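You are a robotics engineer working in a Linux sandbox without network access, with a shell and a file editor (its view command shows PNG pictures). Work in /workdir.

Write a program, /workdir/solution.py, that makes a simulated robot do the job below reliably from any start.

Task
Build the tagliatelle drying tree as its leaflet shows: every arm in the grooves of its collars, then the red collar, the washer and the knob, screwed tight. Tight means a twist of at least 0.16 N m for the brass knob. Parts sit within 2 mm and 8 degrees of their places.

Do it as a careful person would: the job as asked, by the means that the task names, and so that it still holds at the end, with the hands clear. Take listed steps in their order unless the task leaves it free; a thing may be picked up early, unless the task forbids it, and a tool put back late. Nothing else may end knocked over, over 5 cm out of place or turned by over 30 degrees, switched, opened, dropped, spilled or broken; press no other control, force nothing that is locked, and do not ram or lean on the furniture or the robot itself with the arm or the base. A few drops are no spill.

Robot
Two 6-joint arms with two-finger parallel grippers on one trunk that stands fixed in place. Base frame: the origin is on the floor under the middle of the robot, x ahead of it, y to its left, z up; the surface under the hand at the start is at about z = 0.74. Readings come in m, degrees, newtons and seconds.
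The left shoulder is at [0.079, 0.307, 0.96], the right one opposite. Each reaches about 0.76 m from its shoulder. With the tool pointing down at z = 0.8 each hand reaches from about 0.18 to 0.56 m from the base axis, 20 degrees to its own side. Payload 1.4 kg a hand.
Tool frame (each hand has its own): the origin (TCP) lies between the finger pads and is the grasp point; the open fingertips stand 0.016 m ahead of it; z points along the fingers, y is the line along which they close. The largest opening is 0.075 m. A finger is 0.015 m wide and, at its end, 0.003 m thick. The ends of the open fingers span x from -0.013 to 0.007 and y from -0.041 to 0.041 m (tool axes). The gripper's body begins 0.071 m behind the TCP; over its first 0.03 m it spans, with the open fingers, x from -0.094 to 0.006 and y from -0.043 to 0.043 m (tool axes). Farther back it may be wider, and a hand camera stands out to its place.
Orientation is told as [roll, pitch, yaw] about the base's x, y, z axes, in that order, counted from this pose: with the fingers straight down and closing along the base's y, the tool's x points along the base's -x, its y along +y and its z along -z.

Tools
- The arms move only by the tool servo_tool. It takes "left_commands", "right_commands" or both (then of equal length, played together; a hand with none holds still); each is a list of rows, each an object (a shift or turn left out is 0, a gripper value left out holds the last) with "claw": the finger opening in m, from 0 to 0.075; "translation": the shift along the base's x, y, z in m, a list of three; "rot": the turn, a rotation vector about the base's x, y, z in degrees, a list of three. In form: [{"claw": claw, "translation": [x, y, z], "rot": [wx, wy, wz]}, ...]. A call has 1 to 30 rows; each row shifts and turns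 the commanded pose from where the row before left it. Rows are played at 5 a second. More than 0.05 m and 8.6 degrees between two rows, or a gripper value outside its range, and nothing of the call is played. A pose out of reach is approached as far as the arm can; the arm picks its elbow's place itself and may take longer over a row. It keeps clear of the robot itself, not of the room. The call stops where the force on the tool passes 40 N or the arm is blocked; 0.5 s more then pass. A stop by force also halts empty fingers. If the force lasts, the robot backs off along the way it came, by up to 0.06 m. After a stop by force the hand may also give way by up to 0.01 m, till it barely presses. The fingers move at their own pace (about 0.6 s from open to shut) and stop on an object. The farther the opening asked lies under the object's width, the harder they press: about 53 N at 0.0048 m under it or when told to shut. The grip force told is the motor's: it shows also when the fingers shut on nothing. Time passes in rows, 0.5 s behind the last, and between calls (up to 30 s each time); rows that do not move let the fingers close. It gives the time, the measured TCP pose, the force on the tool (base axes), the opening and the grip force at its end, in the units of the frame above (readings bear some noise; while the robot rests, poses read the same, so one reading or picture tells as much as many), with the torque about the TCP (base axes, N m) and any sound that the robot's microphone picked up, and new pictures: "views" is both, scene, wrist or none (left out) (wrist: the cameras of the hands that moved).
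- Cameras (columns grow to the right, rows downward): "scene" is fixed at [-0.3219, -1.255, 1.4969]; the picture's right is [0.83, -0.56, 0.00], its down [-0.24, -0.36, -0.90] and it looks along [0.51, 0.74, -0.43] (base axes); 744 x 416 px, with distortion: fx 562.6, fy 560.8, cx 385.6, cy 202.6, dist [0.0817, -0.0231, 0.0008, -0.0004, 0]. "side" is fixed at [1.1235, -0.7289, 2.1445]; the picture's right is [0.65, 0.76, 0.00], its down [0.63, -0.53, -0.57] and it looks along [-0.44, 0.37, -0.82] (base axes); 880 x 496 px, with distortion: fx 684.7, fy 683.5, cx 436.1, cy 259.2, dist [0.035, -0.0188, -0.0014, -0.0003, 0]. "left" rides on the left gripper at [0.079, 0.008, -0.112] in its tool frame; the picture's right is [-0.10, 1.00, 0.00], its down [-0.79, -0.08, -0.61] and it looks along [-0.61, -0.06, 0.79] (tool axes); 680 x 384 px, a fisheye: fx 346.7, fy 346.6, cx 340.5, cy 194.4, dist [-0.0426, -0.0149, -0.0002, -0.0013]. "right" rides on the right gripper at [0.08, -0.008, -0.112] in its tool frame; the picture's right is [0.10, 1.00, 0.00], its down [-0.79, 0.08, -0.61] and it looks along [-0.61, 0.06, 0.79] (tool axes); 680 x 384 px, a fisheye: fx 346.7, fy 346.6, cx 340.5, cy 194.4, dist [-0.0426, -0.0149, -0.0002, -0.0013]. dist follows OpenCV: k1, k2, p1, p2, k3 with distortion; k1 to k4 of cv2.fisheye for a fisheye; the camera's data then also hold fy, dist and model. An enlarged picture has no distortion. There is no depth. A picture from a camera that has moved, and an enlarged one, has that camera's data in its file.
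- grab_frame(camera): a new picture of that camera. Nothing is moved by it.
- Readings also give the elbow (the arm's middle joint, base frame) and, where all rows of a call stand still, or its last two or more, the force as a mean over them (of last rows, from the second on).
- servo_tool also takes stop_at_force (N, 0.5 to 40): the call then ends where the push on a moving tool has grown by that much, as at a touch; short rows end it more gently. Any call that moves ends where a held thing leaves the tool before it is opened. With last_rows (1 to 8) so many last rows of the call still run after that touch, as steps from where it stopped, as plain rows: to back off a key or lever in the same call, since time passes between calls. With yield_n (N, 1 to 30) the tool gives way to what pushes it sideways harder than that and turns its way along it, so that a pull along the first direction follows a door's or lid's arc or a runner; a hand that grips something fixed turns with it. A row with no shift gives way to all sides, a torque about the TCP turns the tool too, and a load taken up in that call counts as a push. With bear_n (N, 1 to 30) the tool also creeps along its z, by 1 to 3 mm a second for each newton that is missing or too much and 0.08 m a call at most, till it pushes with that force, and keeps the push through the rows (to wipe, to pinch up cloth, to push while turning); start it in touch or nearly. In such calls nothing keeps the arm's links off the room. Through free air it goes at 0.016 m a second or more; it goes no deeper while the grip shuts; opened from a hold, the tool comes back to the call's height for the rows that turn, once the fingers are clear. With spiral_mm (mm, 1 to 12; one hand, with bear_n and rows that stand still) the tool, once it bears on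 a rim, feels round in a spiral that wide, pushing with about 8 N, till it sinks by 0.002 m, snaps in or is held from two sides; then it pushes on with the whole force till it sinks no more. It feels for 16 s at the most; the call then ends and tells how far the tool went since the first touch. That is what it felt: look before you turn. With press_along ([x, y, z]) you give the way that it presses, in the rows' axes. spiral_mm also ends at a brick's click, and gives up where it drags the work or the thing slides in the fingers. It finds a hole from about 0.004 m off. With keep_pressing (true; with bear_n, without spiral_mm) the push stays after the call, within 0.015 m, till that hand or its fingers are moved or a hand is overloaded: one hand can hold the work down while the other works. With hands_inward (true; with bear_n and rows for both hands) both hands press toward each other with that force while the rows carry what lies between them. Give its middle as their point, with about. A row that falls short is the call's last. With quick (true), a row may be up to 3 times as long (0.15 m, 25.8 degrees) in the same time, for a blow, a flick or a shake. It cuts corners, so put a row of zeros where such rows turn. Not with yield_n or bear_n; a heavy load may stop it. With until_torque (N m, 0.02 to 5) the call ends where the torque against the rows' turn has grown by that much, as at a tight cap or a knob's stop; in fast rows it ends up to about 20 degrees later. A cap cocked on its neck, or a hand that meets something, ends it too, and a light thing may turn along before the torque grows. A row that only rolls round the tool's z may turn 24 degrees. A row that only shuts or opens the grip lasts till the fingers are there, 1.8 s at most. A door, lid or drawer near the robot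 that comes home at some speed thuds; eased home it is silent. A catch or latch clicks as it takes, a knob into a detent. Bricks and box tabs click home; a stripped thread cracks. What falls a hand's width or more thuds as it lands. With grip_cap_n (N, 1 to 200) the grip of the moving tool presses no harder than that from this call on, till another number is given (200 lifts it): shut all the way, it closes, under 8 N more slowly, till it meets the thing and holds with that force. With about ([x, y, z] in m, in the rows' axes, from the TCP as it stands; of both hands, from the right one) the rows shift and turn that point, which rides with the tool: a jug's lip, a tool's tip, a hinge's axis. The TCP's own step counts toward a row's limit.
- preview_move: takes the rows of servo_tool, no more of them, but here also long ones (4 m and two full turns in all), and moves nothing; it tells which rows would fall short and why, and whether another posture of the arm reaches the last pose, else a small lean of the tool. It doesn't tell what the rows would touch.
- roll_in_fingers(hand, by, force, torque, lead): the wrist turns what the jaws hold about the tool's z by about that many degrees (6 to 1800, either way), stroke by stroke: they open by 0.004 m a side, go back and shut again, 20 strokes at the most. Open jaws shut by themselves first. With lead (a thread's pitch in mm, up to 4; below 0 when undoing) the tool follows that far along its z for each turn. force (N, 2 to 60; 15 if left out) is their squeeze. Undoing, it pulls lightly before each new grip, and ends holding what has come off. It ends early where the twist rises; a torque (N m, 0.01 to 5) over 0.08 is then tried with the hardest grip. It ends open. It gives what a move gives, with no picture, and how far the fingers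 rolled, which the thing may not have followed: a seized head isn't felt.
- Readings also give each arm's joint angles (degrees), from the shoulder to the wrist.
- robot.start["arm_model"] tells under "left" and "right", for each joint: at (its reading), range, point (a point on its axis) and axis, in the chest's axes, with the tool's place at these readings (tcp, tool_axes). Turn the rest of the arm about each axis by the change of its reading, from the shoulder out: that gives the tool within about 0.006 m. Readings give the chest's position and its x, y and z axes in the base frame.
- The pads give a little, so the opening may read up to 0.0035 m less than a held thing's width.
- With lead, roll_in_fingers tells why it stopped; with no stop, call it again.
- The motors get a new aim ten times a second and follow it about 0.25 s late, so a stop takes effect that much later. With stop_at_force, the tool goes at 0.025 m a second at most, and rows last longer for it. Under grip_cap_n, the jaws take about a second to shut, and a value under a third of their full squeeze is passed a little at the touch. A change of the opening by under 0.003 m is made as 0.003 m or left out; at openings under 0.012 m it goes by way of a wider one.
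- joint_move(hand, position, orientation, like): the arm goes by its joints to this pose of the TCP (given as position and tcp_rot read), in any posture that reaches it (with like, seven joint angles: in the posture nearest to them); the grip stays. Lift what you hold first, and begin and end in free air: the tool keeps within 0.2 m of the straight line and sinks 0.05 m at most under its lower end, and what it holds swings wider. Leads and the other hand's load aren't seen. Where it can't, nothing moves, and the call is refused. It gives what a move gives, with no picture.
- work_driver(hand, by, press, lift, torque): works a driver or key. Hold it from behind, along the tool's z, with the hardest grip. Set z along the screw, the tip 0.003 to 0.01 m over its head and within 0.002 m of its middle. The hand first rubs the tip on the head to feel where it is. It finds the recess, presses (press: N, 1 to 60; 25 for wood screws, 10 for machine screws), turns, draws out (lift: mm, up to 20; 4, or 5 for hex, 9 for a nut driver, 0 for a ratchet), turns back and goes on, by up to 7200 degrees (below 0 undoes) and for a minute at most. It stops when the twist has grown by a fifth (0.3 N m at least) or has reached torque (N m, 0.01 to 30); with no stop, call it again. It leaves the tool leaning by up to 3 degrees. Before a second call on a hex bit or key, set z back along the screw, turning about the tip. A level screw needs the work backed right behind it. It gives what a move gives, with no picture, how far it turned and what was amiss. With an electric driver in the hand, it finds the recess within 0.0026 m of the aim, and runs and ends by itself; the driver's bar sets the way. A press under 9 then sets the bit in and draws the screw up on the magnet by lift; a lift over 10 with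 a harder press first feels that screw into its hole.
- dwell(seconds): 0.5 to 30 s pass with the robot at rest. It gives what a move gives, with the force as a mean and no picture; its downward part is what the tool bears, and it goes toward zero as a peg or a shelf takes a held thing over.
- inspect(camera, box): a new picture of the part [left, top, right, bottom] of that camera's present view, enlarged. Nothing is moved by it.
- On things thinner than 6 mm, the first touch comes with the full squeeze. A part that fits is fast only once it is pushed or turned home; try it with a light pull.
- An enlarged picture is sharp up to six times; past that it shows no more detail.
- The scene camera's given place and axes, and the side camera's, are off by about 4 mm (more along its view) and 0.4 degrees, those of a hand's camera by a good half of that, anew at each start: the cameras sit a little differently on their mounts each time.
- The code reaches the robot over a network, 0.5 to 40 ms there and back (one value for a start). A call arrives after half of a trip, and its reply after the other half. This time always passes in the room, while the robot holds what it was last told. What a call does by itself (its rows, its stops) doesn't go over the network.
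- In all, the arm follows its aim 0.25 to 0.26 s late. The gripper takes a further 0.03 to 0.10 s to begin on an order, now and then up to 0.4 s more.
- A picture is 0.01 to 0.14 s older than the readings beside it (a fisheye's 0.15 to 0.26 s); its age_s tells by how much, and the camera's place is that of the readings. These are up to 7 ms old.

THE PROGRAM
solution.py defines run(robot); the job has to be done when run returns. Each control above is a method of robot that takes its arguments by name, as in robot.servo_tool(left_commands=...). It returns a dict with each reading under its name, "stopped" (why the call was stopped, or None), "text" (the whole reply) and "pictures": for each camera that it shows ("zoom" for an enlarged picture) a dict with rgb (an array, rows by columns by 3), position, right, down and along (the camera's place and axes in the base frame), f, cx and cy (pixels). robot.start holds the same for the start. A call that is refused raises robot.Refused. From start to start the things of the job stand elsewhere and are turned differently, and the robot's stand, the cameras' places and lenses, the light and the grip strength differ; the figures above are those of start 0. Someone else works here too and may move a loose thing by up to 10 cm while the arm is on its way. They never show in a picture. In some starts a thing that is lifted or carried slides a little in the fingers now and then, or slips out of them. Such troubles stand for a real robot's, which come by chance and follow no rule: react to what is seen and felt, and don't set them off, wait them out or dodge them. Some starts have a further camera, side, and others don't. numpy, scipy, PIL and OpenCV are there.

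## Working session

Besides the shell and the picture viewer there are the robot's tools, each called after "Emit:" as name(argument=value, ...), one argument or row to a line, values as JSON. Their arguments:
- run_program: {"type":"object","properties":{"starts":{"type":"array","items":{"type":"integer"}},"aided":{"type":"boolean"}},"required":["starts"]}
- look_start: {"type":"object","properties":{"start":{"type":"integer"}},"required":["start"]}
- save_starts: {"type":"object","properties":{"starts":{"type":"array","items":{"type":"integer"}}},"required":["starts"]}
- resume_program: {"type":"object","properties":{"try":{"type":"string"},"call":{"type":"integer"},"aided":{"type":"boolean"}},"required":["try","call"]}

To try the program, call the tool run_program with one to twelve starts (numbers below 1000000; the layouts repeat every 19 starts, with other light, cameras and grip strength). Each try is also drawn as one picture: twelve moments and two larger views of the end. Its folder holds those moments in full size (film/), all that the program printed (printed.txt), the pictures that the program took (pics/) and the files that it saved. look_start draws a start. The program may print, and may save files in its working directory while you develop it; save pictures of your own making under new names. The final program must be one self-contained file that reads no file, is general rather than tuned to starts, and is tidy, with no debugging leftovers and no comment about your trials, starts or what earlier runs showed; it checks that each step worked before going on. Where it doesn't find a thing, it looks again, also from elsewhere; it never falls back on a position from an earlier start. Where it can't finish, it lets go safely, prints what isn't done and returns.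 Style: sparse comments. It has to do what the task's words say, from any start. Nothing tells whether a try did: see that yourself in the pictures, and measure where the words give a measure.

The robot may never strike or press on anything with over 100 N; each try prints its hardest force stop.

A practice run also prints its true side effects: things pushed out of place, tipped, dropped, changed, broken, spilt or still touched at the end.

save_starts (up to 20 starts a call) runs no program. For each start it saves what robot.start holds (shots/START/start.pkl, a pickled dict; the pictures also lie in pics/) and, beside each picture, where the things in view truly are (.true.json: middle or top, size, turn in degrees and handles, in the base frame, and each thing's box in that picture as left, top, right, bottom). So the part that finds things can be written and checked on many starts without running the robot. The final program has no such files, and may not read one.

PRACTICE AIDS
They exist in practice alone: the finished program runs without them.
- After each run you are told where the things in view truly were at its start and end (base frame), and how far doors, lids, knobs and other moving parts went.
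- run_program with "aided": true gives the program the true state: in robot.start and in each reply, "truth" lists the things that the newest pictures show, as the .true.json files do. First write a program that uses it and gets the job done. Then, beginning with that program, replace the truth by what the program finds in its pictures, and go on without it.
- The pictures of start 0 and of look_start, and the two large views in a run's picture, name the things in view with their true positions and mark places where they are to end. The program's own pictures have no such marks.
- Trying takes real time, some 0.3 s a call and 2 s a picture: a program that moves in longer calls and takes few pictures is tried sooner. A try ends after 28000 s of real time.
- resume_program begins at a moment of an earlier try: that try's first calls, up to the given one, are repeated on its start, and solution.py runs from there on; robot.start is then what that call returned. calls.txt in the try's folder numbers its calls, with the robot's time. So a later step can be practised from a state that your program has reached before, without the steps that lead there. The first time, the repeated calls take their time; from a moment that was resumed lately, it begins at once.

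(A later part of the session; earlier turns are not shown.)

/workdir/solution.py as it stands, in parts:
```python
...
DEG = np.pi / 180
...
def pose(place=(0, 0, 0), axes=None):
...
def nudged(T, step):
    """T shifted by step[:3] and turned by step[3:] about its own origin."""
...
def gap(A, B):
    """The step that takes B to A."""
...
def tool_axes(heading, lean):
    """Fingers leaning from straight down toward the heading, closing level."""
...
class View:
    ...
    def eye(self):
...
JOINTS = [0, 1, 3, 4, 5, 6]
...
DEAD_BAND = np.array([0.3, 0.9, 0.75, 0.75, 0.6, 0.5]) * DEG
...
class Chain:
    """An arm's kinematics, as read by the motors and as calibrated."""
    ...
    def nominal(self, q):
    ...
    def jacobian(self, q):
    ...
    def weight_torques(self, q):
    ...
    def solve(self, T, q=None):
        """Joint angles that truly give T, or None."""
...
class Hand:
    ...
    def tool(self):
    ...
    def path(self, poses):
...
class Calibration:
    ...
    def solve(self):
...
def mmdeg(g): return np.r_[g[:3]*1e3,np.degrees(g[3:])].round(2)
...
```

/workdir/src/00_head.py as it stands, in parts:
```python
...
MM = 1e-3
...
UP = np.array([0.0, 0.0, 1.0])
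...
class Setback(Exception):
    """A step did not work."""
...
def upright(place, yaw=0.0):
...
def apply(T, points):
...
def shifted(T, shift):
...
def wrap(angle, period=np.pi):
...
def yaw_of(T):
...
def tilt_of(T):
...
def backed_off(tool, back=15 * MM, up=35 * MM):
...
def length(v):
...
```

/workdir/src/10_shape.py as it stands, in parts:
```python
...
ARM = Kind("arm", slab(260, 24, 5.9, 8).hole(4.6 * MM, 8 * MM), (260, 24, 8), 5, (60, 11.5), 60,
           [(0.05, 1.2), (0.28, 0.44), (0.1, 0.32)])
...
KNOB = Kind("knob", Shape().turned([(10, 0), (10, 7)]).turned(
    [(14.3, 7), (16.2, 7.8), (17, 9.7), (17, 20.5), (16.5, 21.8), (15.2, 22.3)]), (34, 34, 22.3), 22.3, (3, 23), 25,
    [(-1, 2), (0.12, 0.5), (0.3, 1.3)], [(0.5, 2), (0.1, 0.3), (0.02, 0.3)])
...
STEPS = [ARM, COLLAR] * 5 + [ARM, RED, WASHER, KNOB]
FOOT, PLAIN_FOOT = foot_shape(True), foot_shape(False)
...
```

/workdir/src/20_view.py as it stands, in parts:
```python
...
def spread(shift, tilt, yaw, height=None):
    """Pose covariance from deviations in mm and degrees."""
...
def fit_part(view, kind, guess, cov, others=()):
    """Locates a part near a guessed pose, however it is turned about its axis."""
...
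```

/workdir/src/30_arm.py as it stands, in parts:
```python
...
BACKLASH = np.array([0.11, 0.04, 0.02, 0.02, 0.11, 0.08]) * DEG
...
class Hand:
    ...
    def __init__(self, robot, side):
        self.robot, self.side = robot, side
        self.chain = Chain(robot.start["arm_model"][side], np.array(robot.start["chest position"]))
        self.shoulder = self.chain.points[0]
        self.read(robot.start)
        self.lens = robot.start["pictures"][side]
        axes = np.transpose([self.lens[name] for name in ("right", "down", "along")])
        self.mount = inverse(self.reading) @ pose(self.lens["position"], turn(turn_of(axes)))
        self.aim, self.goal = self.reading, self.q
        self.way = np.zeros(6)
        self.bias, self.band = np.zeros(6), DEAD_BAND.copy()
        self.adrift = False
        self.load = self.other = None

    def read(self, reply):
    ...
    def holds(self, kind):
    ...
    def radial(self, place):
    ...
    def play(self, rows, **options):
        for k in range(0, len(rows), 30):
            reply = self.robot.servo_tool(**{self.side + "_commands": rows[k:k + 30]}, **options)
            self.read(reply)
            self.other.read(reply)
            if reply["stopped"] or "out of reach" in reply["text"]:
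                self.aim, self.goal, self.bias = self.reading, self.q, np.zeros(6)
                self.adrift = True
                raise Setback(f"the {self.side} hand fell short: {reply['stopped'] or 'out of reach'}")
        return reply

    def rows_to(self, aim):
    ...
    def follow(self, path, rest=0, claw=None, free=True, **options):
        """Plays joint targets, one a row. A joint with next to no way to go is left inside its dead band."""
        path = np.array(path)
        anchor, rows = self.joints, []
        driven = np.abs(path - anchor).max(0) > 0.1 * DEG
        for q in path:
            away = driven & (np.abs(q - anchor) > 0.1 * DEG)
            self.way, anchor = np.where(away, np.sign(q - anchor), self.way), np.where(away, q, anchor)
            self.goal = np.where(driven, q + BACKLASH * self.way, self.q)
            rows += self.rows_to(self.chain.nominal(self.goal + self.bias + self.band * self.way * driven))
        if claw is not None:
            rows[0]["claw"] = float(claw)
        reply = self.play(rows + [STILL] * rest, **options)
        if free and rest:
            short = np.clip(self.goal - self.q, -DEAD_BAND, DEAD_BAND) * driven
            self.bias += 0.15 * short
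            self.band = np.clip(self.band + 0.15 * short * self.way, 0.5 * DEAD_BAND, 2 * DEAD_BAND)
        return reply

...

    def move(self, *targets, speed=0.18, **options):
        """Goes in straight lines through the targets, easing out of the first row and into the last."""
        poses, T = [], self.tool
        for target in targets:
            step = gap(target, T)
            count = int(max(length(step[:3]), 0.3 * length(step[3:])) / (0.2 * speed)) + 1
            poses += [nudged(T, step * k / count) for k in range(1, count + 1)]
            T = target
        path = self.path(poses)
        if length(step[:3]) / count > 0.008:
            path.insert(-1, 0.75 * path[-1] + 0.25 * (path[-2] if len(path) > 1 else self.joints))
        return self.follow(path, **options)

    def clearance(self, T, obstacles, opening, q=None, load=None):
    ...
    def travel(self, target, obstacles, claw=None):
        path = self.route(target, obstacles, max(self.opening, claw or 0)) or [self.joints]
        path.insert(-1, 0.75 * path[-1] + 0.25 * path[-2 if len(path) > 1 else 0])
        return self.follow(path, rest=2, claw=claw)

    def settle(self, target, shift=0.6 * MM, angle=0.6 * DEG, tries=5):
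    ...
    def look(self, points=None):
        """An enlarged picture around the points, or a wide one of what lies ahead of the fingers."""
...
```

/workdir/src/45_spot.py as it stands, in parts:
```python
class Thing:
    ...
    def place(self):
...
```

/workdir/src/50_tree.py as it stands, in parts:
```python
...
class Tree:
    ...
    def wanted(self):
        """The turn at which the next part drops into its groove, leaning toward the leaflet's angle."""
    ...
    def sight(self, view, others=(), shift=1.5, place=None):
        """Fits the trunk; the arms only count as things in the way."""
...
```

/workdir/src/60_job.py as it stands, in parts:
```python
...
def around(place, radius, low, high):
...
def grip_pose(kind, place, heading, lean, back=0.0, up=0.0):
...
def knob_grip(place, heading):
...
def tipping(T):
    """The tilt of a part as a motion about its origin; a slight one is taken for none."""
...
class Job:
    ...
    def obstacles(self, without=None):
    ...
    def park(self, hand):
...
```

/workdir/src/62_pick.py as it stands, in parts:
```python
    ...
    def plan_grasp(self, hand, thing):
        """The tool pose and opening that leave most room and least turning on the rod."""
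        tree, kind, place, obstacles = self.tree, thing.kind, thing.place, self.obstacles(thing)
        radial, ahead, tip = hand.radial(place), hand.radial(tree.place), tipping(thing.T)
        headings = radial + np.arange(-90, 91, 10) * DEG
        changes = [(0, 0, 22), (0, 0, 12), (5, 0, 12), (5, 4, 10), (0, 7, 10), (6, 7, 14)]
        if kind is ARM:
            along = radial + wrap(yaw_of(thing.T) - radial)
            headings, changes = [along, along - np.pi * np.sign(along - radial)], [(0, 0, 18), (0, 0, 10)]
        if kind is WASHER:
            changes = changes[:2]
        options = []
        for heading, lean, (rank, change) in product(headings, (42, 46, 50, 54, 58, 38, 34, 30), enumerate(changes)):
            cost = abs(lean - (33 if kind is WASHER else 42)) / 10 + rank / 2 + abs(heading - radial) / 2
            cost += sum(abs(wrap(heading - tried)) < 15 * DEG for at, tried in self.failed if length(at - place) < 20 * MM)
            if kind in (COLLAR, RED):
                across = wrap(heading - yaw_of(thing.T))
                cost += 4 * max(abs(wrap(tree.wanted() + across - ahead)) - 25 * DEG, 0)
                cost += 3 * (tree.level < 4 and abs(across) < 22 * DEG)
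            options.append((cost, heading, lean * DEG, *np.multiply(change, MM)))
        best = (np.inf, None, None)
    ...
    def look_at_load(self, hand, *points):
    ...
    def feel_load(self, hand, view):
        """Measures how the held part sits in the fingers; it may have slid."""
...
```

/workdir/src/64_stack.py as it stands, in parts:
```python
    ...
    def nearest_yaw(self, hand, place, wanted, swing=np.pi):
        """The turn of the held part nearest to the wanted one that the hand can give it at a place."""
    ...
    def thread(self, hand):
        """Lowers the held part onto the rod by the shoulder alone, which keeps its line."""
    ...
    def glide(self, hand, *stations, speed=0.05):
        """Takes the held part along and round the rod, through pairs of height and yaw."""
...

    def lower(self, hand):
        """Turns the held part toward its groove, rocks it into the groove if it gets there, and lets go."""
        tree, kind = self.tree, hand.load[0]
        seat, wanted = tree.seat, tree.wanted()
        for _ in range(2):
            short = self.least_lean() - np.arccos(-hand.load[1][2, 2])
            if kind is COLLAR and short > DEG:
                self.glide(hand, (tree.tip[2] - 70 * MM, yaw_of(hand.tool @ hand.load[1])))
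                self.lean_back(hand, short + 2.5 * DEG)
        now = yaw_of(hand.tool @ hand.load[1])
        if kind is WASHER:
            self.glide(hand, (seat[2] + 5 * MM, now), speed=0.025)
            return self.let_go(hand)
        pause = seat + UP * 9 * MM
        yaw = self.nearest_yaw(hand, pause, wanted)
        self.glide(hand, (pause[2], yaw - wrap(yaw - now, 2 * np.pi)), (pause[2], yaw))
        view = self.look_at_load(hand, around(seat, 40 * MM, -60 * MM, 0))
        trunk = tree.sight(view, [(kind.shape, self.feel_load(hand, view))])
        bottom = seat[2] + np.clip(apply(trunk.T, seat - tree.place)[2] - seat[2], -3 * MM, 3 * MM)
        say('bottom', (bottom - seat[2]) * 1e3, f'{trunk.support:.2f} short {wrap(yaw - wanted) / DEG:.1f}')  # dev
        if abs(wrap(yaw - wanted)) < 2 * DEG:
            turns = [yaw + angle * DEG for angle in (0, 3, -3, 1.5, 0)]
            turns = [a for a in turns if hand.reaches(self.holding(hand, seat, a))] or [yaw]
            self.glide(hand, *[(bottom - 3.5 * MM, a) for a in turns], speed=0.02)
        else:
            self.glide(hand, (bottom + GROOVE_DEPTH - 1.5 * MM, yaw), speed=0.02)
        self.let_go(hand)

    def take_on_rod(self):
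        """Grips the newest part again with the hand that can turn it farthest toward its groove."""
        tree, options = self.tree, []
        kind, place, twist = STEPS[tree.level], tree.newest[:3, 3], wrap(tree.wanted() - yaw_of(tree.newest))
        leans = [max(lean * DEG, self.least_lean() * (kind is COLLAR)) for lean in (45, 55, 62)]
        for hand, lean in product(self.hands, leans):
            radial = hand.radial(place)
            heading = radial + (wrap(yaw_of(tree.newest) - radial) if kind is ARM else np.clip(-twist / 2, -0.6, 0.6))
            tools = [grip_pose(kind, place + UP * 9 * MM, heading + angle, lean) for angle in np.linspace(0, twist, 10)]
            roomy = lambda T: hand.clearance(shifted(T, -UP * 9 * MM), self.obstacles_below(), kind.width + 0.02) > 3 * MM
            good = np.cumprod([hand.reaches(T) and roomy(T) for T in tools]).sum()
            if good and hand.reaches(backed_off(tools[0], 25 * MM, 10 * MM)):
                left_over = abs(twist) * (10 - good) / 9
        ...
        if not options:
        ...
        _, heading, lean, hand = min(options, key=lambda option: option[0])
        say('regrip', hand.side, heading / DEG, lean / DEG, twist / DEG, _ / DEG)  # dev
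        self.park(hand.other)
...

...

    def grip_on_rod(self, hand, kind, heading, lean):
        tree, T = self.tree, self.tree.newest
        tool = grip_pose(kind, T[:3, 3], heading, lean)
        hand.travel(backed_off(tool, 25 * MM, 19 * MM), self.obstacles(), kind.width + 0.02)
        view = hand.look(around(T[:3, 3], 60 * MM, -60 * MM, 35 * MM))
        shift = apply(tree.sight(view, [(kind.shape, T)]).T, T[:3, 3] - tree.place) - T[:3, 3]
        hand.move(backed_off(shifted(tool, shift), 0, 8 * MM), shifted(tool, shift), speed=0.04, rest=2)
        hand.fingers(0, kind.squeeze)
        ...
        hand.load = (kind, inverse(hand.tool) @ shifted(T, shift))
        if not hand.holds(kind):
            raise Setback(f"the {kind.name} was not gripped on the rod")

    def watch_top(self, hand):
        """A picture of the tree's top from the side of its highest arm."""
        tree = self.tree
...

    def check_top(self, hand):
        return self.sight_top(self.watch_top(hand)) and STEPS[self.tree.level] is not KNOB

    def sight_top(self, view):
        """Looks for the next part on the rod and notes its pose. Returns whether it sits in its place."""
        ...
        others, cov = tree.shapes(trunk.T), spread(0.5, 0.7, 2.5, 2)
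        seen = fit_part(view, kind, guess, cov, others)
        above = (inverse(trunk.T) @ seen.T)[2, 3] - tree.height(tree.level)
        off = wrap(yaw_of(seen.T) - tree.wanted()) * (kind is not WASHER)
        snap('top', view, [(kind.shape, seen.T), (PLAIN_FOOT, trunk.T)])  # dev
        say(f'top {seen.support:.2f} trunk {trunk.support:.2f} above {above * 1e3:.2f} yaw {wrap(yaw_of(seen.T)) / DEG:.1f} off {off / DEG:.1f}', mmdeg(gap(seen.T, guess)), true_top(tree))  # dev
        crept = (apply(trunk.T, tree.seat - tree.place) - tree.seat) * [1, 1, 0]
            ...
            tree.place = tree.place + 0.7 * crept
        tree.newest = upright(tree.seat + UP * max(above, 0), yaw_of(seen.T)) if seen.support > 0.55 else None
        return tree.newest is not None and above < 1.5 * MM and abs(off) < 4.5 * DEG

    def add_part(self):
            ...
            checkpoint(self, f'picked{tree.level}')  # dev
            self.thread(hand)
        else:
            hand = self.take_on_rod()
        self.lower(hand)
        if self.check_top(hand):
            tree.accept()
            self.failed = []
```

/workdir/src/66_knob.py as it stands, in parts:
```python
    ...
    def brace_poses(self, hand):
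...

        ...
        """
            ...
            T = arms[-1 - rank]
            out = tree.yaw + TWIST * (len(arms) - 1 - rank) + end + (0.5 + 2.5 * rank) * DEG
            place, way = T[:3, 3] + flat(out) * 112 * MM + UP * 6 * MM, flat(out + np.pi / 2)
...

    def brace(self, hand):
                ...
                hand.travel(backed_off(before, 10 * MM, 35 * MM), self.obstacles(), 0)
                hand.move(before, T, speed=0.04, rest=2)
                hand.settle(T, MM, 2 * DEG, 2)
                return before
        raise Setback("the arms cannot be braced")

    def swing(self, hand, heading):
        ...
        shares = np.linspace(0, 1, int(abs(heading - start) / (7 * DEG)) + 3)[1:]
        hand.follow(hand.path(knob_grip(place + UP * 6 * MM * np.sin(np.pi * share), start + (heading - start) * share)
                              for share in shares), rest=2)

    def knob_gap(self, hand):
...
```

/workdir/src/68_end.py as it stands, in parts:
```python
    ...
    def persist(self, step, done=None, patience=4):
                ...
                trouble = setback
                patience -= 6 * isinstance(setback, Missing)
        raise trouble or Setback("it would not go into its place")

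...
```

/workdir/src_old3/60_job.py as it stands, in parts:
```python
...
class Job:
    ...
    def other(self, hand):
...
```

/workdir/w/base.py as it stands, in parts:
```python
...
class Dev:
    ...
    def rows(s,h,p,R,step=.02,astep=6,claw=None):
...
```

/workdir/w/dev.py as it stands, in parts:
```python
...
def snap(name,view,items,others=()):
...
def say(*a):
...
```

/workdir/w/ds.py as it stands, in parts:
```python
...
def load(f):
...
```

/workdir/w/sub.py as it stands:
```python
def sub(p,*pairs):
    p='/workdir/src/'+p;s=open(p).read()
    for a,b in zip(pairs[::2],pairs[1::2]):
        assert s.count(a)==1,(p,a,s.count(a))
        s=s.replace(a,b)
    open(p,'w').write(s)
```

```bash
cd /workdir; ls shots | head -30 | paste -sd' '; cat > w/t18.py <<'E'
import pickle,sys,numpy as np,glob
sys.path.insert(0,'/workdir')
import solution as S
from solution import *
run,side,a,b=sys.argv[1],sys.argv[2],int(sys.argv[3]),int(sys.argv[4])
cps=sorted(glob.glob(f'runs/{run}/cp_*.pkl'),key=lambda p:int(p.split('_')[-1][:-4]))
cp=[p for p in cps if int(p.split('_')[-1][:-4])<=a][-1]
n0,d=pickle.load(open(cp,'rb'));h=d[side]
ch=Chain.__new__(Chain);ch.__dict__.update(h['chain']);ch.low=ch.low-1;ch.low[2]=0.02
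aim=h['aim'];print(cp,'bias',np.degrees(h['bias']),'band',np.degrees(h['band']))
def ik(T,q):
    q=q.copy()
    for _ in range(60):
        q+=np.linalg.lstsq(ch.jacobian(q),gap(T,ch.nominal(q)),rcond=None)[0].clip(-.1,.1)
    return q
for n,name,k,r in pickle.load(open(f'runs/{run}/log.pkl','rb')):
    if n>n0 and n<=b and name=='servo_tool' and side+'_commands' in k:
        for row in k[side+'_commands']:
            aim=nudged(aim,np.r_[row.get('translation',[0,0,0]),np.radians(row.get('rot',[0,0,0]))])
        R=Rotation.from_euler("xyz",r[side+"_tcp_rot"],degrees=True).as_matrix()@tool_axes(0,0)
        T=pose(r[side+'_position'],R);q=np.radians(r[side+'_joint angles'])[JOINTS]
        if n>=a: print(n,len(k[side+'_commands']),'q',np.degrees(q),'aim-q',np.degrees(ik(aim,q)-q),'model miss',mmdeg(gap(T,ch.nominal(q))),bool(r['stopped']))
        if r['stopped']: aim=T
E
python3 w/t18.py 035_start81 right 592 611; python3 w/t18.py 035_start74 right 514 523
```

```text
0 1 10 11 12 13 14 15 16 17 18 2 3 4 5 6 7 8 9
runs/035_start81/cp_580.pkl bias [ 0.16 -0.19 -0.06  0.31 -0.89 -0.33] band [0.27 1.29 0.95 0.99 0.47 0.62]
593 9 q [ 25.4  32.2  53.4  57.9  55.2 -44. ] aim-q [ 0.46 -1.74 -0.58  0.25  0.   -1.03] model miss [-0.05 -0.34  0.35  0.01 -0.01 -0.04] False
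596 18 q [ 25.3  32.1  55.1  56.4  54.6 -43.9] aim-q [ 0.22 -0.4  -1.83  1.3  -0.87 -0.47] model miss [ 0.19 -0.25  0.52  0.02 -0.09 -0.05] False
599 18 q [ 25.3  32.1  54.9  55.5  54.6 -43.9] aim-q [ 0.22 -0.4  -1.63  1.33 -0.81 -0.47] model miss [ 0.14 -0.09 -0.05  0.07 -0.07 -0.01] False
602 18 q [ 25.3  32.1  55.   55.9  54.6 -43.9] aim-q [ 0.22 -0.4  -1.73  1.3  -0.81 -0.47] model miss [-0.2   0.4  -0.25  0.03  0.03  0.09] False
605 8 q [ 25.3  32.   55.5  55.6  54.5 -43.9] aim-q [ 0.22  1.68 -2.23  1.42 -0.71 -0.47] model miss [ 0.21 -0.11 -0.81 -0.09  0.04 -0.02] False
607 21 q [ 41.4  44.3  33.   73.9 124.   54. ] aim-q [ 0.44 -2.54  3.69 -1.93  0.09 -0.23] model miss [-0.2  -0.33  0.11  0.03 -0.    0.02] False
609 2 q [ 41.3  45.8  26.3  75.2 123.9  53.5] aim-q [ 0.26 -1.96  4.98 -0.13 -0.69  0.03] model miss [-0.54  0.01 -0.4  -0.07  0.05  0.05] False
610 1 q [ 41.3  47.6  23.7  74.9 124.   53.4] aim-q [ 0.26 -3.76  7.58  0.17 -0.79  0.13] model miss [-0.42 -0.53 -0.15 -0.01  0.01  0.02] False
611 6 q [ 42.3  47.5  25.9  75.  125.9  55. ] aim-q [ 3.32 -9.43 10.83 -2.97 -0.39  2.83] model miss [-0.16 -0.1  -0.18  0.01 -0.    0.06] True
runs/035_start74/cp_513.pkl bias [-0.09 -0.65 -0.79  0.18  0.05 -0.11] band [0.22 1.01 0.84 1.02 0.62 0.49]
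514 30 q [ 22.3  37.   37.9  79.8  53.8 -41.2] aim-q [-0.48  0.87 -1.1   1.06 -0.81 -0.58] model miss [ 0.2  -0.13 -0.08 -0.    0.03 -0.04] False
515 7 q [ 21.5  50.4  18.9  86.8  40.6 -57.8] aim-q [-0.39 -0.85  4.54 -1.33 -0.78 -0.43] model miss [ 0.21 -0.37 -0.39 -0.04  0.06 -0.04] False
516 9 q [ 23.8  45.2  39.   72.1  41.4 -54.7] aim-q [ 0.25 -2.18  0.86 -1.24  0.86  0.68] model miss [-0.18  0.26 -0.28 -0.04  0.07  0.06] False
518 1 q [ 23.9  44.7  39.7  71.8  41.3 -54.3] aim-q [ 0.15 -1.68  0.16 -0.94  0.96  0.28] model miss [ 0.    0.24  0.53  0.07 -0.08  0.02] False
519 17 q [ 45.2  42.   44.1  68.  133.6  54.2] aim-q [ 0.39  0.63 -2.    1.56  1.84  2.23] model miss [ 0.1   0.2  -0.17  0.06  0.04  0.11] False
520 2 q [ 45.1  41.7  44.7  67.4 133.6  53.9] aim-q [ 0.02 -0.54 -1.17  0.57  0.01  0.24] model miss [-0.17  0.23 -0.31  0.02  0.07  0.11] False
521 1 q [ 45.1  41.8  44.6  67.6 133.6  53.9] aim-q [ 0.02 -0.64 -1.07  0.37  0.01  0.24] model miss [ 0.5   0.1  -0.15  0.04 -0.02  0.06] False
522 19 q [ 23.7  44.2  37.7  72.2  41.5 -54.5] aim-q [-0.32  0.58  0.85  0.37 -0.77 -0.6 ] model miss [-0.15  0.13 -0.05 -0.03  0.05  0.05] False
523 1 q [ 23.7  44.2  37.8  72.3  40.8 -54.9] aim-q [-0.32  0.58  0.75  0.27 -0.07 -0.2 ] model miss [-0.1   0.23 -0.61 -0.04  0.1   0.05] False
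```

```bash
cd /workdir; cat > w/t19.py <<'E'
import pickle,sys,numpy as np,glob
sys.path.insert(0,'/workdir')
from solution import *
from scipy.optimize import least_squares
def load(run,side):
    cp=sorted(glob.glob(f'runs/{run}/cp_*.pkl'))[0]
    h=pickle.load(open(cp,'rb'))[1][side]
    ch=Chain.__new__(Chain);ch.__dict__.update(h['chain'])
    L=pickle.load(open(f'runs/{run}/log.pkl','rb'))
    def rd(r):
        R=Rotation.from_euler("xyz",r[side+"_tcp_rot"],degrees=True).as_matrix()@tool_axes(0,0)
        return pose(r[side+'_position'],R),np.radians(r[side+'_joint angles'])[JOINTS]
    def ik(T,q):
        q=q.copy()
        for _ in range(4): q+=np.linalg.solve(ch.jacobian(q),gap(T,ch.nominal(q))).clip(-.15,.15)
        return q
    aim=ch.tool.copy();qa=ch.home.copy();out=[]
    first=[r for n,name,k,r in L if name=='servo_tool'][0]
    if side=='right': aim,qa=rd(first)
    for n,name,k,r in L:
        if name=='servo_tool' and side+'_commands' in k:
            if r['stopped']: break
            qs=[]
            for row in k[side+'_commands']:
                aim=nudged(aim,np.r_[row.get('translation',[0,0,0]),np.radians(row.get('rot',[0,0,0]))]);qa=ik(aim,qa);qs.append(qa)
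            T,q=rd(r);rows=k[side+'_commands']
            rest=len(rows)>3 and not np.any(rows[-1].get('translation',[0])) and not np.any(rows[-2].get('translation',[0]))
            Ji=np.linalg.inv(ch.jacobian(qa));M=Ji@np.block([[np.eye(3),np.zeros((3,3))],[np.zeros((3,3)),aim[:3,:3]]])
            out.append((n,np.array(qs),q,rest,M,ch.weight_torques(q),r[side+'_opening']))
    return out
for run in sys.argv[1:]:
  for side in ('right','left'):
    D=load(run,side);X=[];Y=[];way=np.zeros(6);anchor=D[0][1][0]
    for n,qs,q,rest,M,tau,op in D:
        for x in qs:
            away=np.abs(x-anchor)>DEAD_BAND*1.2;way=np.where(away,np.sign(x-anchor),way)
            anchor=np.where(away|((x-anchor)*way>0),x,anchor)
        if rest and op>0.05 and np.all(np.abs(qs[-1]-anchor)<.1*DEG): X.append((way.copy(),M,tau));Y.append(qs[-1]-q)
    Y=np.array(Y)
    for mode in ('joint','cart','cart+sag','cart+sag+joint'):
        A=np.array([np.hstack([np.diag(w)]+[np.eye(6)]*('joint' in mode)+[M]*('cart' in mode)+[np.diag(t)[:,1:5]*DEG]*('sag' in mode)) for w,M,t in X])
        f=lambda p:np.r_[np.degrees(A@p-Y).ravel(),p*1e-2]
        p=least_squares(f,np.zeros(A.shape[2]),loss='soft_l1',f_scale=.2).x
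        res=np.degrees(A@p-Y)
        print(run,side,len(Y),f'{mode:15s}','rms',res.std(0),'band',np.degrees(p[:6]),'off' ,mmdeg(p[6:12]) if mode[0]=='c' and 'joint' not in mode else '',p[-4:] if 'sag' in mode else '')
E
python3 w/t19.py 035_start81 035_start74 035_start27
```

```text
035_start81 right 75 joint           rms [0.24 0.46 0.58 0.58 0.49 0.33] band [0.32 0.99 0.77 0.85 0.57 0.45] off  
035_start81 right 75 cart            rms [0.2  0.46 0.5  0.49 0.48 0.27] band [0.3  1.01 0.72 0.8  0.6  0.42] off [-1.31  0.68  0.2  -0.68  0.11 -0.16] 
035_start81 right 75 cart+sag        rms [0.19 0.46 0.48 0.49 0.45 0.27] band [0.28 0.96 0.78 0.82 0.59 0.42] off [-1.94  0.57 -1.14 -0.67  0.13 -0.16] [ 0.02 -0.08  0.34 -0.76]
035_start81 right 75 cart+sag+joint  rms [0.2  0.45 0.46 0.49 0.45 0.27] band [0.28 0.98 0.79 0.8  0.59 0.41] off  [ 0.01  0.18  0.05 -0.65]
035_start81 left 14 joint           rms [0.11 0.3  0.32 0.23 0.22 0.27] band [0.3  1.19 0.9  0.78 0.64 0.65] off  
035_start81 left 14 cart            rms [0.11 0.27 0.29 0.21 0.2  0.28] band [0.34 1.17 0.83 0.76 0.58 0.7 ] off [ 1.34 -0.14  1.45 -0.05 -0.23  0.04] 
035_start81 left 14 cart+sag        rms [0.11 0.25 0.23 0.21 0.19 0.27] band [0.31 1.13 0.8  0.69 0.58 0.65] off [ 0.36 -0.05  2.54 -0.03  0.11  0.05] [ 0.    0.08 -0.92 -1.09]
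035_start81 left 14 cart+sag+joint  rms [0.11 0.28 0.21 0.18 0.19 0.26] band [0.31 1.02 0.8  0.71 0.58 0.64] off  [ 0.04  0.28 -0.61 -1.36]
035_start74 right 94 joint           rms [0.13 0.51 0.91 0.46 0.22 0.2 ] band [0.3  0.94 0.57 0.74 0.7  0.54] off  
035_start74 right 94 cart            rms [0.13 0.41 0.64 0.39 0.23 0.2 ] band [0.29 1.03 0.71 0.85 0.74 0.55] off [-0.06 -1.38  0.3   0.22  0.06 -0.05] 
035_start74 right 94 cart+sag        rms [0.14 0.4  0.6  0.38 0.22 0.2 ] band [0.31 1.03 0.77 0.86 0.65 0.53] off [-0.55 -1.34 -0.54  0.18  0.24 -0.02] [-0.01 -0.04 -0.04 -0.88]
035_start74 right 94 cart+sag+joint  rms [0.13 0.41 0.58 0.38 0.22 0.2 ] band [0.29 1.05 0.83 0.86 0.66 0.5 ] off  [ 0.02  0.06 -0.43 -0.63]
035_start74 left 47 joint           rms [0.13 0.25 0.22 0.2  0.22 0.18] band [0.34 0.89 0.94 0.72 0.59 0.47] off  
035_start74 left 47 cart            rms [0.13 0.26 0.21 0.18 0.19 0.17] band [0.39 0.91 0.92 0.71 0.53 0.47] off [ 1.55  0.    0.92  0.08 -0.21 -0.08] 
035_start74 left 47 cart+sag        rms [0.13 0.23 0.21 0.19 0.18 0.17] band [0.35 0.9  0.94 0.71 0.49 0.47] off [ 0.54  0.2  -0.02  0.08 -0.02 -0.09] [ 0.01 -0.04 -0.04 -1.32]
035_start74 left 47 cart+sag+joint  rms [0.13 0.2  0.2  0.17 0.18 0.16] band [0.37 0.89 0.97 0.72 0.49 0.46] off  [ 0.07 -0.27 -0.36 -1.27]
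035_start27 right 93 joint           rms [0.18 0.33 0.53 0.38 0.33 0.25] band [0.37 1.03 0.99 0.85 0.77 0.58] off  
035_start27 right 93 cart            rms [0.16 0.29 0.43 0.33 0.25 0.25] band [0.38 1.01 0.89 0.84 0.68 0.6 ] off [ 0.58  1.04  1.49 -0.09 -0.34  0.01] 
035_start27 right 93 cart+sag        rms [0.16 0.3  0.42 0.32 0.23 0.25] band [0.38 0.97 0.91 0.84 0.61 0.61] off [ 0.71  1.13  1.15 -0.08 -0.39 -0.01] [ 0.01 -0.01  0.24 -0.32]
035_start27 right 93 cart+sag+joint  rms [0.16 0.3  0.4  0.32 0.23 0.25] band [0.36 0.95 0.92 0.83 0.62 0.59] off  [ 0.02  0.09  0.1  -0.58]
035_start27 left 47 joint           rms [0.11 0.36 0.37 0.24 0.18 0.22] band [0.37 1.06 0.78 0.86 0.6  0.63] off  
035_start27 left 47 cart            rms [0.11 0.33 0.35 0.24 0.14 0.23] band [0.31 1.05 0.82 0.82 0.59 0.65] off [-1.11 -0.24 -0.63  0.11 -0.15 -0.05] 
035_start27 left 47 cart+sag        rms [0.11 0.28 0.32 0.28 0.12 0.22] band [0.33 1.07 0.89 0.84 0.55 0.64] off [-0.69 -0.09 -3.45  0.06 -0.09 -0.07] [-0.04 -0.1   0.63 -0.99]
035_start27 left 47 cart+sag+joint  rms [0.1  0.27 0.32 0.23 0.12 0.22] band [0.35 0.99 0.83 0.87 0.55 0.63] off  [ 0.04  0.32 -0.41 -1.57]
```

```bash
cd /workdir; cat > w/t20.py <<'E'
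import sys;sys.argv=sys.argv[:1]
exec(open('w/t19.py').read())
rows=[]
for run in sorted(glob.glob('runs/03[45]_*')):
  for side in('right','left'):
    for n,qs,q,rest,M,tau,op in load(run[5:],side):
        if rest: rows.append(np.r_[np.degrees(qs[-1][2]),np.degrees(q[4]),np.degrees(qs[-1]-q),op,n,int(run.split('start')[1]),side=='left'])
R=np.array(rows);pickle.dump(R,open('/tmp/R.pkl','wb'))
for lo,hi in zip([0,25,30,35,40,45,50,60,80],[25,30,35,40,45,50,60,80,180]):
    m=(R[:,0]>=lo)&(R[:,0]<hi)
    if m.any(): print(lo,hi,m.sum(),'p50',np.percentile(abs(R[m,3:6]),50,0),'p90',np.percentile(abs(R[m,3:6]),90,0),'max',abs(R[m,3:6]).max(0))
print(R[(abs(R[:,4])>2.6)])
E
python3 w/t20.py
```

```text
0 25 3 p50 [0.85 2.97 1.33] p90 [2.04 4.23 1.7 ] max [2.34 4.54 1.8 ]
25 30 4 p50 [0.71 2.86 1.39] p90 [2.   3.46 2.26] max [2.54 3.56 2.51]
30 35 33 p50 [1.14 1.64 1.14] p90 [2.48 3.71 2.23] max [ 4.93 11.61  6.01]
35 40 124 p50 [1.36 1.35 0.89] p90 [2.23 2.84 1.99] max [6.96 9.73 5.18]
40 45 250 p50 [1.25 1.21 1.  ] p90 [2.04 2.61 2.17] max [4.38 8.85 6.34]
45 50 263 p50 [1.44 1.19 1.02] p90 [2.25 2.57 2.31] max [2.72 3.96 3.66]
50 60 378 p50 [1.25 0.83 0.79] p90 [1.89 1.82 1.62] max [2.69 4.1  3.29]
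60 80 979 p50 [1.21 0.78 0.81] p90 [1.79 1.8  1.66] max [4.27 4.46 3.36]
80 180 2635 p50 [1.03 0.74 0.78] p90 [1.54 1.39 1.46] max [2.67 2.53 3.05]
[[ 42.48  49.3   -0.37 ... 298.    20.     1.  ]
 [ 40.85  49.    -0.54 ... 301.    20.     1.  ]
 [ 60.88  87.6    0.2  ... 398.    20.     1.  ]
 ...
 [ 44.89  55.5   -0.55 ... 751.    74.     1.  ]
 [ 37.83  54.3   -0.58 ... 754.    74.     1.  ]
 [ 36.81 124.     0.44 ... 607.    81.     0.  ]]
```

```bash
cd /workdir; python3 - <<'E'
import pickle,numpy as np
np.set_printoptions(precision=2,suppress=True,linewidth=200,threshold=10000)
R=pickle.load(open('/tmp/R.pkl','rb'))
print(R[abs(R[:,4])>3.6])
E
```

```text
[[ 36.58  52.6   -0.29   2.09  -4.02   2.38  -0.67  -0.75   0.   774.    22.     1.  ]
 [ 38.35  31.8   -0.27   2.56  -3.95   3.19  -0.46  -1.36   0.02 448.    26.     1.  ]
 [ 38.71 124.     0.32   2.21  -3.69   2.64   0.82   1.89   0.03 606.    30.     0.  ]
 [ 41.19  47.9   -0.53   3.29  -4.91   3.38  -1.22  -0.89   0.02 265.    34.     1.  ]
 [ 46.98 133.4    0.81   2.66  -3.92   2.97   1.42   1.72   0.03 633.    40.     0.  ]
 [ 47.94 133.6    0.71   2.66  -3.96   3.03   1.22   2.23   0.03 665.    40.     0.  ]
 [ 48.19 133.4    0.81   2.53  -3.71   2.63   1.42   2.03   0.03 675.    40.     0.  ]
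 [ 48.49 133.3    0.91   2.62  -3.81   2.93   1.52   1.83   0.03 681.    40.     0.  ]
 [ 34.77  43.7    0.2   -1.     4.57  -2.19  -1.08   0.48   0.06 827.    40.     0.  ]
 [ 32.34  49.5   -0.03   2.57  -3.76   2.01  -0.59  -0.53   0.02 452.    40.     1.  ]
 [ 36.28  47.6   -0.08   2.7   -4.32   2.63  -0.65  -0.64   0.   829.    40.     1.  ]
 [ 34.28  51.2    0.15  -3.56   8.98  -4.69  -0.36   1.     0.06 467.    50.     0.  ]
 [ 34.51  51.2   -0.14  -4.93  11.61  -6.01  -0.35   1.26   0.06 469.    50.     0.  ]
 [ 41.65  51.1    0.3   -4.38   8.85  -6.34   0.43   1.47   0.06 471.    50.     0.  ]
 [ 39.83  51.3   -0.1   -6.96   9.73  -5.18  -0.44   0.69   0.04 475.    50.     0.  ]
 [ 60.36  41.8    0.37  -1.49   4.46  -2.47   0.05   1.56   0.06 573.    50.     0.  ]
 [ 67.58  41.7    0.29  -3.77   3.68  -2.     0.36   1.34   0.06 574.    50.     0.  ]
 [ 69.73  41.5    0.47  -3.54   4.13  -2.65   1.16   1.74   0.06 669.    50.     0.  ]
 [ 52.2   39.9    0.35  -2.31   4.1   -2.95  -0.02   2.33   0.07 855.    50.     0.  ]
 [ 23.44  40.6   -0.39  -0.85   4.54  -1.33  -0.78  -0.43   0.06 515.    74.     0.  ]
 [ 37.83  54.3   -0.58   0.32  -4.27   2.78  -1.4   -0.81   0.   754.    74.     1.  ]
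 [ 36.81 124.     0.44  -2.61   3.81  -1.99   0.09  -0.23   0.03 607.    81.     0.  ]]
```

```bash
cd /workdir; python3 - <<'E'
import sys;sys.argv=sys.argv[:1]
exec(open('w/t19.py').read())
for run,cuts in (('035_start50',[0,413,2000]),('035_start81',[0,68,233,2000]),('035_start40',[0,400,2000]),('035_start74',[0,400,2000])):
    D=load(run,'right');X=[];Y=[];N=[];way=np.zeros(6);anchor=D[0][1][0]
    for n,qs,q,rest,M,tau,op in D:
        for x in qs:
            away=np.abs(x-anchor)>DEAD_BAND*1.2;way=np.where(away,np.sign(x-anchor),way)
            anchor=np.where(away|((x-anchor)*way>0),x,anchor)
        if rest and op>0.05 and np.all(np.abs(qs[-1]-anchor)<.1*DEG): X.append(np.hstack([np.diag(way),M]));Y.append(qs[-1]-q);N.append(n)
    X,Y,N=map(np.array,(X,Y,N))
    for a,b in zip(cuts,cuts[1:]):
        m=(N>a)&(N<=b);f=lambda p:np.r_[np.degrees(X[m]@p-Y[m]).ravel(),p*1e-2]
        p=least_squares(f,np.zeros(12),loss='soft_l1',f_scale=.2).x
        print(run,a,b,m.sum(),'rms',np.degrees(X[m]@p-Y[m]).std(0),'band',np.degrees(p[:6]),'off',mmdeg(p[6:]))
E
```

```text
035_start50 0 413 51 rms [0.18 0.36 0.39 0.31 0.23 0.19] band [0.34 0.99 0.84 0.73 0.6  0.5 ] off [-0.35 -1.19 -0.42  0.09  0.01 -0.01]
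035_start50 413 2000 51 rms [0.29 0.35 0.61 0.57 0.27 0.51] band [0.14 1.04 0.82 0.47 0.62 0.33] off [-6.16 -2.97  1.58  0.77  0.26  0.7 ]
035_start81 0 68 15 rms [0.09 0.32 0.21 0.19 0.13 0.12] band [0.3  1.27 0.69 0.77 0.62 0.45] off [ 0.51 -0.29  1.82  0.09 -0.23 -0.04]
035_start81 68 233 18 rms [0.16 0.33 0.33 0.29 0.15 0.12] band [0.34 0.94 0.67 0.82 0.67 0.41] off [ 1.57 -0.51 -1.17 -0.38  0.1  -0.14]
035_start81 233 2000 42 rms [0.17 0.4  0.35 0.31 0.25 0.25] band [0.32 1.01 0.85 0.86 0.63 0.48] off [-2.62  1.17  0.27 -1.01  0.25 -0.16]
035_start40 0 400 55 rms [0.15 0.4  0.49 0.49 0.17 0.2 ] band [0.41 1.16 0.88 0.72 0.73 0.53] off [ 0.56  1.23  1.03 -0.04 -0.21 -0.11]
035_start40 400 2000 48 rms [0.2  0.65 1.18 0.79 0.22 0.28] band [0.21 1.38 1.07 0.74 0.78 0.43] off [-0.16  2.07  1.42 -0.11 -0.29 -0.23]
035_start74 0 400 52 rms [0.14 0.23 0.21 0.21 0.16 0.16] band [0.32 1.01 0.84 0.85 0.68 0.55] off [ 0.74 -0.57  0.54  0.07 -0.05 -0.02]
035_start74 400 2000 42 rms [0.1  0.51 0.87 0.5  0.26 0.23] band [0.25 1.2  0.59 0.93 0.76 0.58] off [-0.47 -1.74  1.74  0.28 -0.   -0.13]
```

```bash
cd /workdir; python3 - <<'E'
import sys; sys.path.insert(0,'w')
from sub import sub
sub('30_arm.py',
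"""                self.aim, self.goal, self.bias = self.reading, self.q, np.zeros(6)
                self.adrift = True
""",
"""                for hand in (self, self.other):
                    hand.aim, hand.bias, hand.adrift = hand.reading, np.zeros(6), True
""",
"""        self.aim, self.goal = self.reading, self.q
""","""        self.aim = self.reading
""",
"""            self.goal = np.where(driven, q + BACKLASH * self.way, self.q)
            rows += self.rows_to(self.chain.nominal(self.goal + self.bias""",
"""            goal = np.where(driven, q + BACKLASH * self.way, self.q)
            rows += self.rows_to(self.chain.nominal(goal + self.bias""",
"np.clip(self.goal - self.q, -DEAD_BAND","np.clip(goal - self.q, -DEAD_BAND",
'''    def move(self, *targets, speed=0.18, **options):
        """Goes in straight lines through the targets, easing out of the first row and into the last."""
''',
'''    def eased(self, path):
        return [*path[:-1], 0.75 * path[-1] + 0.25 * [self.joints, *path][-2], path[-1]]

    def move(self, *targets, speed=0.18, **options):
        """Goes in straight lines through the targets."""
''',
"""        if length(step[:3]) / count > 0.008:
            path.insert(-1, 0.75 * path[-1] + 0.25 * (path[-2] if len(path) > 1 else self.joints))
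        return self.follow(path, **options)
""",
"""        return self.follow(self.eased(path) if length(step[:3]) / count > 0.008 else path, **options)
""",
"""        path.insert(-1, 0.75 * path[-1] + 0.25 * path[-2 if len(path) > 1 else 0])
        return self.follow(path, rest=2, claw=claw)
""",
"""        return self.follow(self.eased(path), rest=2, claw=claw)
""")

sub('66_knob.py',
"""        hand.follow(hand.path(knob_grip(place + UP * 6 * MM * np.sin(np.pi * share), start + (heading - start) * share)
                              for share in shares), rest=2)
""",
"""        poses = [knob_grip(place + UP * 6 * MM * np.sin(np.pi * share), start + (heading - start) * share) for share in shares]
        hand.follow(hand.eased(hand.path(poses)), rest=2)
        hand.settle(poses[-1], 2.2 * MM, 2 * DEG, 2)
""",
"""                hand.move(before, T, speed=0.04, rest=2)
                hand.settle(T, MM, 2 * DEG, 2)
""",
"""                shift = self.seen_shift(hand, hand.look())
                T, before = shifted(T, shift), shifted(before, shift)
                hand.move(before, speed=0.04, rest=2)
                hand.move(T, speed=0.02, rest=2)
                hand.settle(T, MM, 2 * DEG, 2)
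""",
"(0.5 + 2.5 * rank) * DEG","(0.5 + 2 * rank) * DEG")

sub('64_stack.py',
"""        yaw = self.nearest_yaw(hand, pause, wanted)
        self.glide(hand, (pause[2], yaw - wrap""",
"""        yaw = self.nearest_yaw(hand, pause, wanted)
        if kind is ARM and abs(wrap(yaw - wanted)) > slack:
            mine, others = hand.radial(seat), hand.other.radial(seat)
            yaw = self.nearest_yaw(hand, pause, others + np.clip(mine - others, -42 * DEG, 42 * DEG))
        self.glide(hand, (pause[2], yaw - wrap""",
'''    def lower(self, hand):
        """Turns the held part toward its groove, rocks it into the groove if it gets there, and lets go."""
''',
'''    def lower(self, hand, slack):
        """Turns the held part toward its groove, rocks it into the groove if it gets there, and lets go.

        An arm that does not get there is left where the other hand can take it.
        """
''',
"        if abs(wrap(yaw - wanted)) < 2 * DEG:\n","        if abs(wrap(yaw - wanted)) <= slack:\n",
"""        kind, place, twist = STEPS[tree.level], tree.newest[:3, 3], wrap(tree.wanted() - yaw_of(tree.newest))
""",
"""        kind, place = STEPS[tree.level], tree.newest[:3, 3]
""",
"""            heading = radial + (wrap(yaw_of(tree.newest) - radial) if kind is ARM else np.clip(-twist / 2, -0.6, 0.6))
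""",
"""            if kind is ARM:
                heading = radial + wrap(yaw_of(tree.newest) - radial)
                twist = radial + wrap(tree.wanted() - radial) - heading
            else:
                twist = wrap(tree.wanted() - yaw_of(tree.newest))
                heading = radial + np.clip(-twist / 2, -0.6, 0.6)
""",
"heading / DEG, lean / DEG, twist / DEG, _ / DEG)  # dev","heading / DEG, lean / DEG, _ / DEG)  # dev",
"""    def grip_on_rod(self, hand, kind, heading, lean):
        tree, T = self.tree, self.tree.newest
        tool = grip_pose(kind, T[:3, 3], heading, lean)
        hand.travel(backed_off(tool, 25 * MM, 19 * MM), self.obstacles(), kind.width + 0.02)
        view = hand.look(around(T[:3, 3], 60 * MM, -60 * MM, 35 * MM))
        shift = apply(tree.sight(view, [(kind.shape, T)]).T, T[:3, 3] - tree.place) - T[:3, 3]
""",
'''    def seen_shift(self, view, others=()):
        """How far the top of the tree shows from where it is thought to be."""
        tree = self.tree
        trunk = tree.sight(view, others)
        say(f'seen shift {trunk.support:.2f}', (apply(trunk.T, tree.seat - tree.place) - tree.seat) * 1e3)  # dev
        snap('shift', view, [(PLAIN_FOOT, trunk.T)])  # dev
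        return np.clip(apply(trunk.T, tree.seat - tree.place) - tree.seat, -6 * MM, 6 * MM) * (trunk.support > 0.35)

    def grip_on_rod(self, hand, kind, heading, lean):
        T = self.tree.newest
        tool = grip_pose(kind, T[:3, 3], heading, lean)
        tool = shifted(tool, apply(tipping(T), tool[:3, 3]) - tool[:3, 3])
        hand.travel(backed_off(tool, 25 * MM, 19 * MM), self.obstacles(), kind.width + 0.02)
        shift = self.seen_shift(hand.look(around(T[:3, 3], 60 * MM, -60 * MM, 35 * MM)), [(kind.shape, T)])
''',
"""        if not hand.holds(kind):
            raise Setback(f"the {kind.name} was not gripped on the rod")
""",
"""        if not hand.holds(kind):
            raise Setback(f"the {kind.name} was not gripped on the rod")
        if tilt_of(T) > 5 * DEG:
            self.feel_load(hand, self.look_at_load(hand))
""",
"""    def check_top(self, hand):
        return self.sight_top(self.watch_top(hand)) and STEPS[self.tree.level] is not KNOB
""",
'''    def check_top(self, first):
        """Whether the next part sits in its place. If one hand does not see it on the rod, the other one looks."""
        tree, guess = self.tree, self.tree.newest
        for hand in (first, first.other):
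            tree.newest = guess
            self.park(hand.other)
            seated = self.sight_top(self.watch_top(hand))
            if tree.newest is not None:
                return seated and STEPS[tree.level] is not KNOB
        return False
''',
"""        seen = fit_part(view, kind, guess, cov, others)
        above =""",
"""        seen = fit_part(view, kind, guess, cov, others)
        if seen.support < 0.7 and kind is not KNOB:
            tipped = fit_part(view, kind, shifted(guess, UP * 2 * MM), spread(0.7, 5, 8, 3), others)
            seen = tipped if tipped.support > max(seen.support + 0.1, 0.68) else seen
        above =""",
"""        tree.newest = upright(tree.seat + UP * max(above, 0), yaw_of(seen.T)) if seen.support > 0.55 else None
        return tree.newest is not None and above < 1.5 * MM and abs(off) < 4.5 * DEG
""",
"""        axes = (tipping(seen.T) @ upright(UP, yaw_of(seen.T)))[:3, :3]
        tree.newest = pose(tree.seat + UP * max(above, 0), axes) if seen.support > 0.55 else None
        return tree.newest is not None and above < 1.5 * MM and abs(off) < 4.5 * DEG and tilt_of(seen.T) < 5 * DEG
""",
"""            self.thread(hand)
        else:
            hand = self.take_on_rod()
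        self.lower(hand)
""",
"""            self.thread(hand)
            self.lower(hand, 2 * DEG)
        else:
            hand = self.take_on_rod()
            self.lower(hand, 5 * DEG)
""")
sub('66_knob.py',"self.seen_shift(hand, hand.look())","self.seen_shift(hand.look())")
sub('68_end.py',"""                patience -= 6 * isinstance(setback, Missing)
""","""                if isinstance(setback, Missing):
                    patience, self.unsure = patience - 6, True
""")
E
grep -n "\.goal" src/*.py w/dev.py; grep -n "eased" src/*.py
```

```text
src/30_arm.py:170:    def eased(self, path):
src/30_arm.py:182:        return self.follow(self.eased(path) if length(step[:3]) / count > 0.008 else path, **options)
src/30_arm.py:239:        return self.follow(self.eased(path), rest=2, claw=claw)
src/66_knob.py:76:        hand.follow(hand.eased(hand.path(poses)), rest=2)
```

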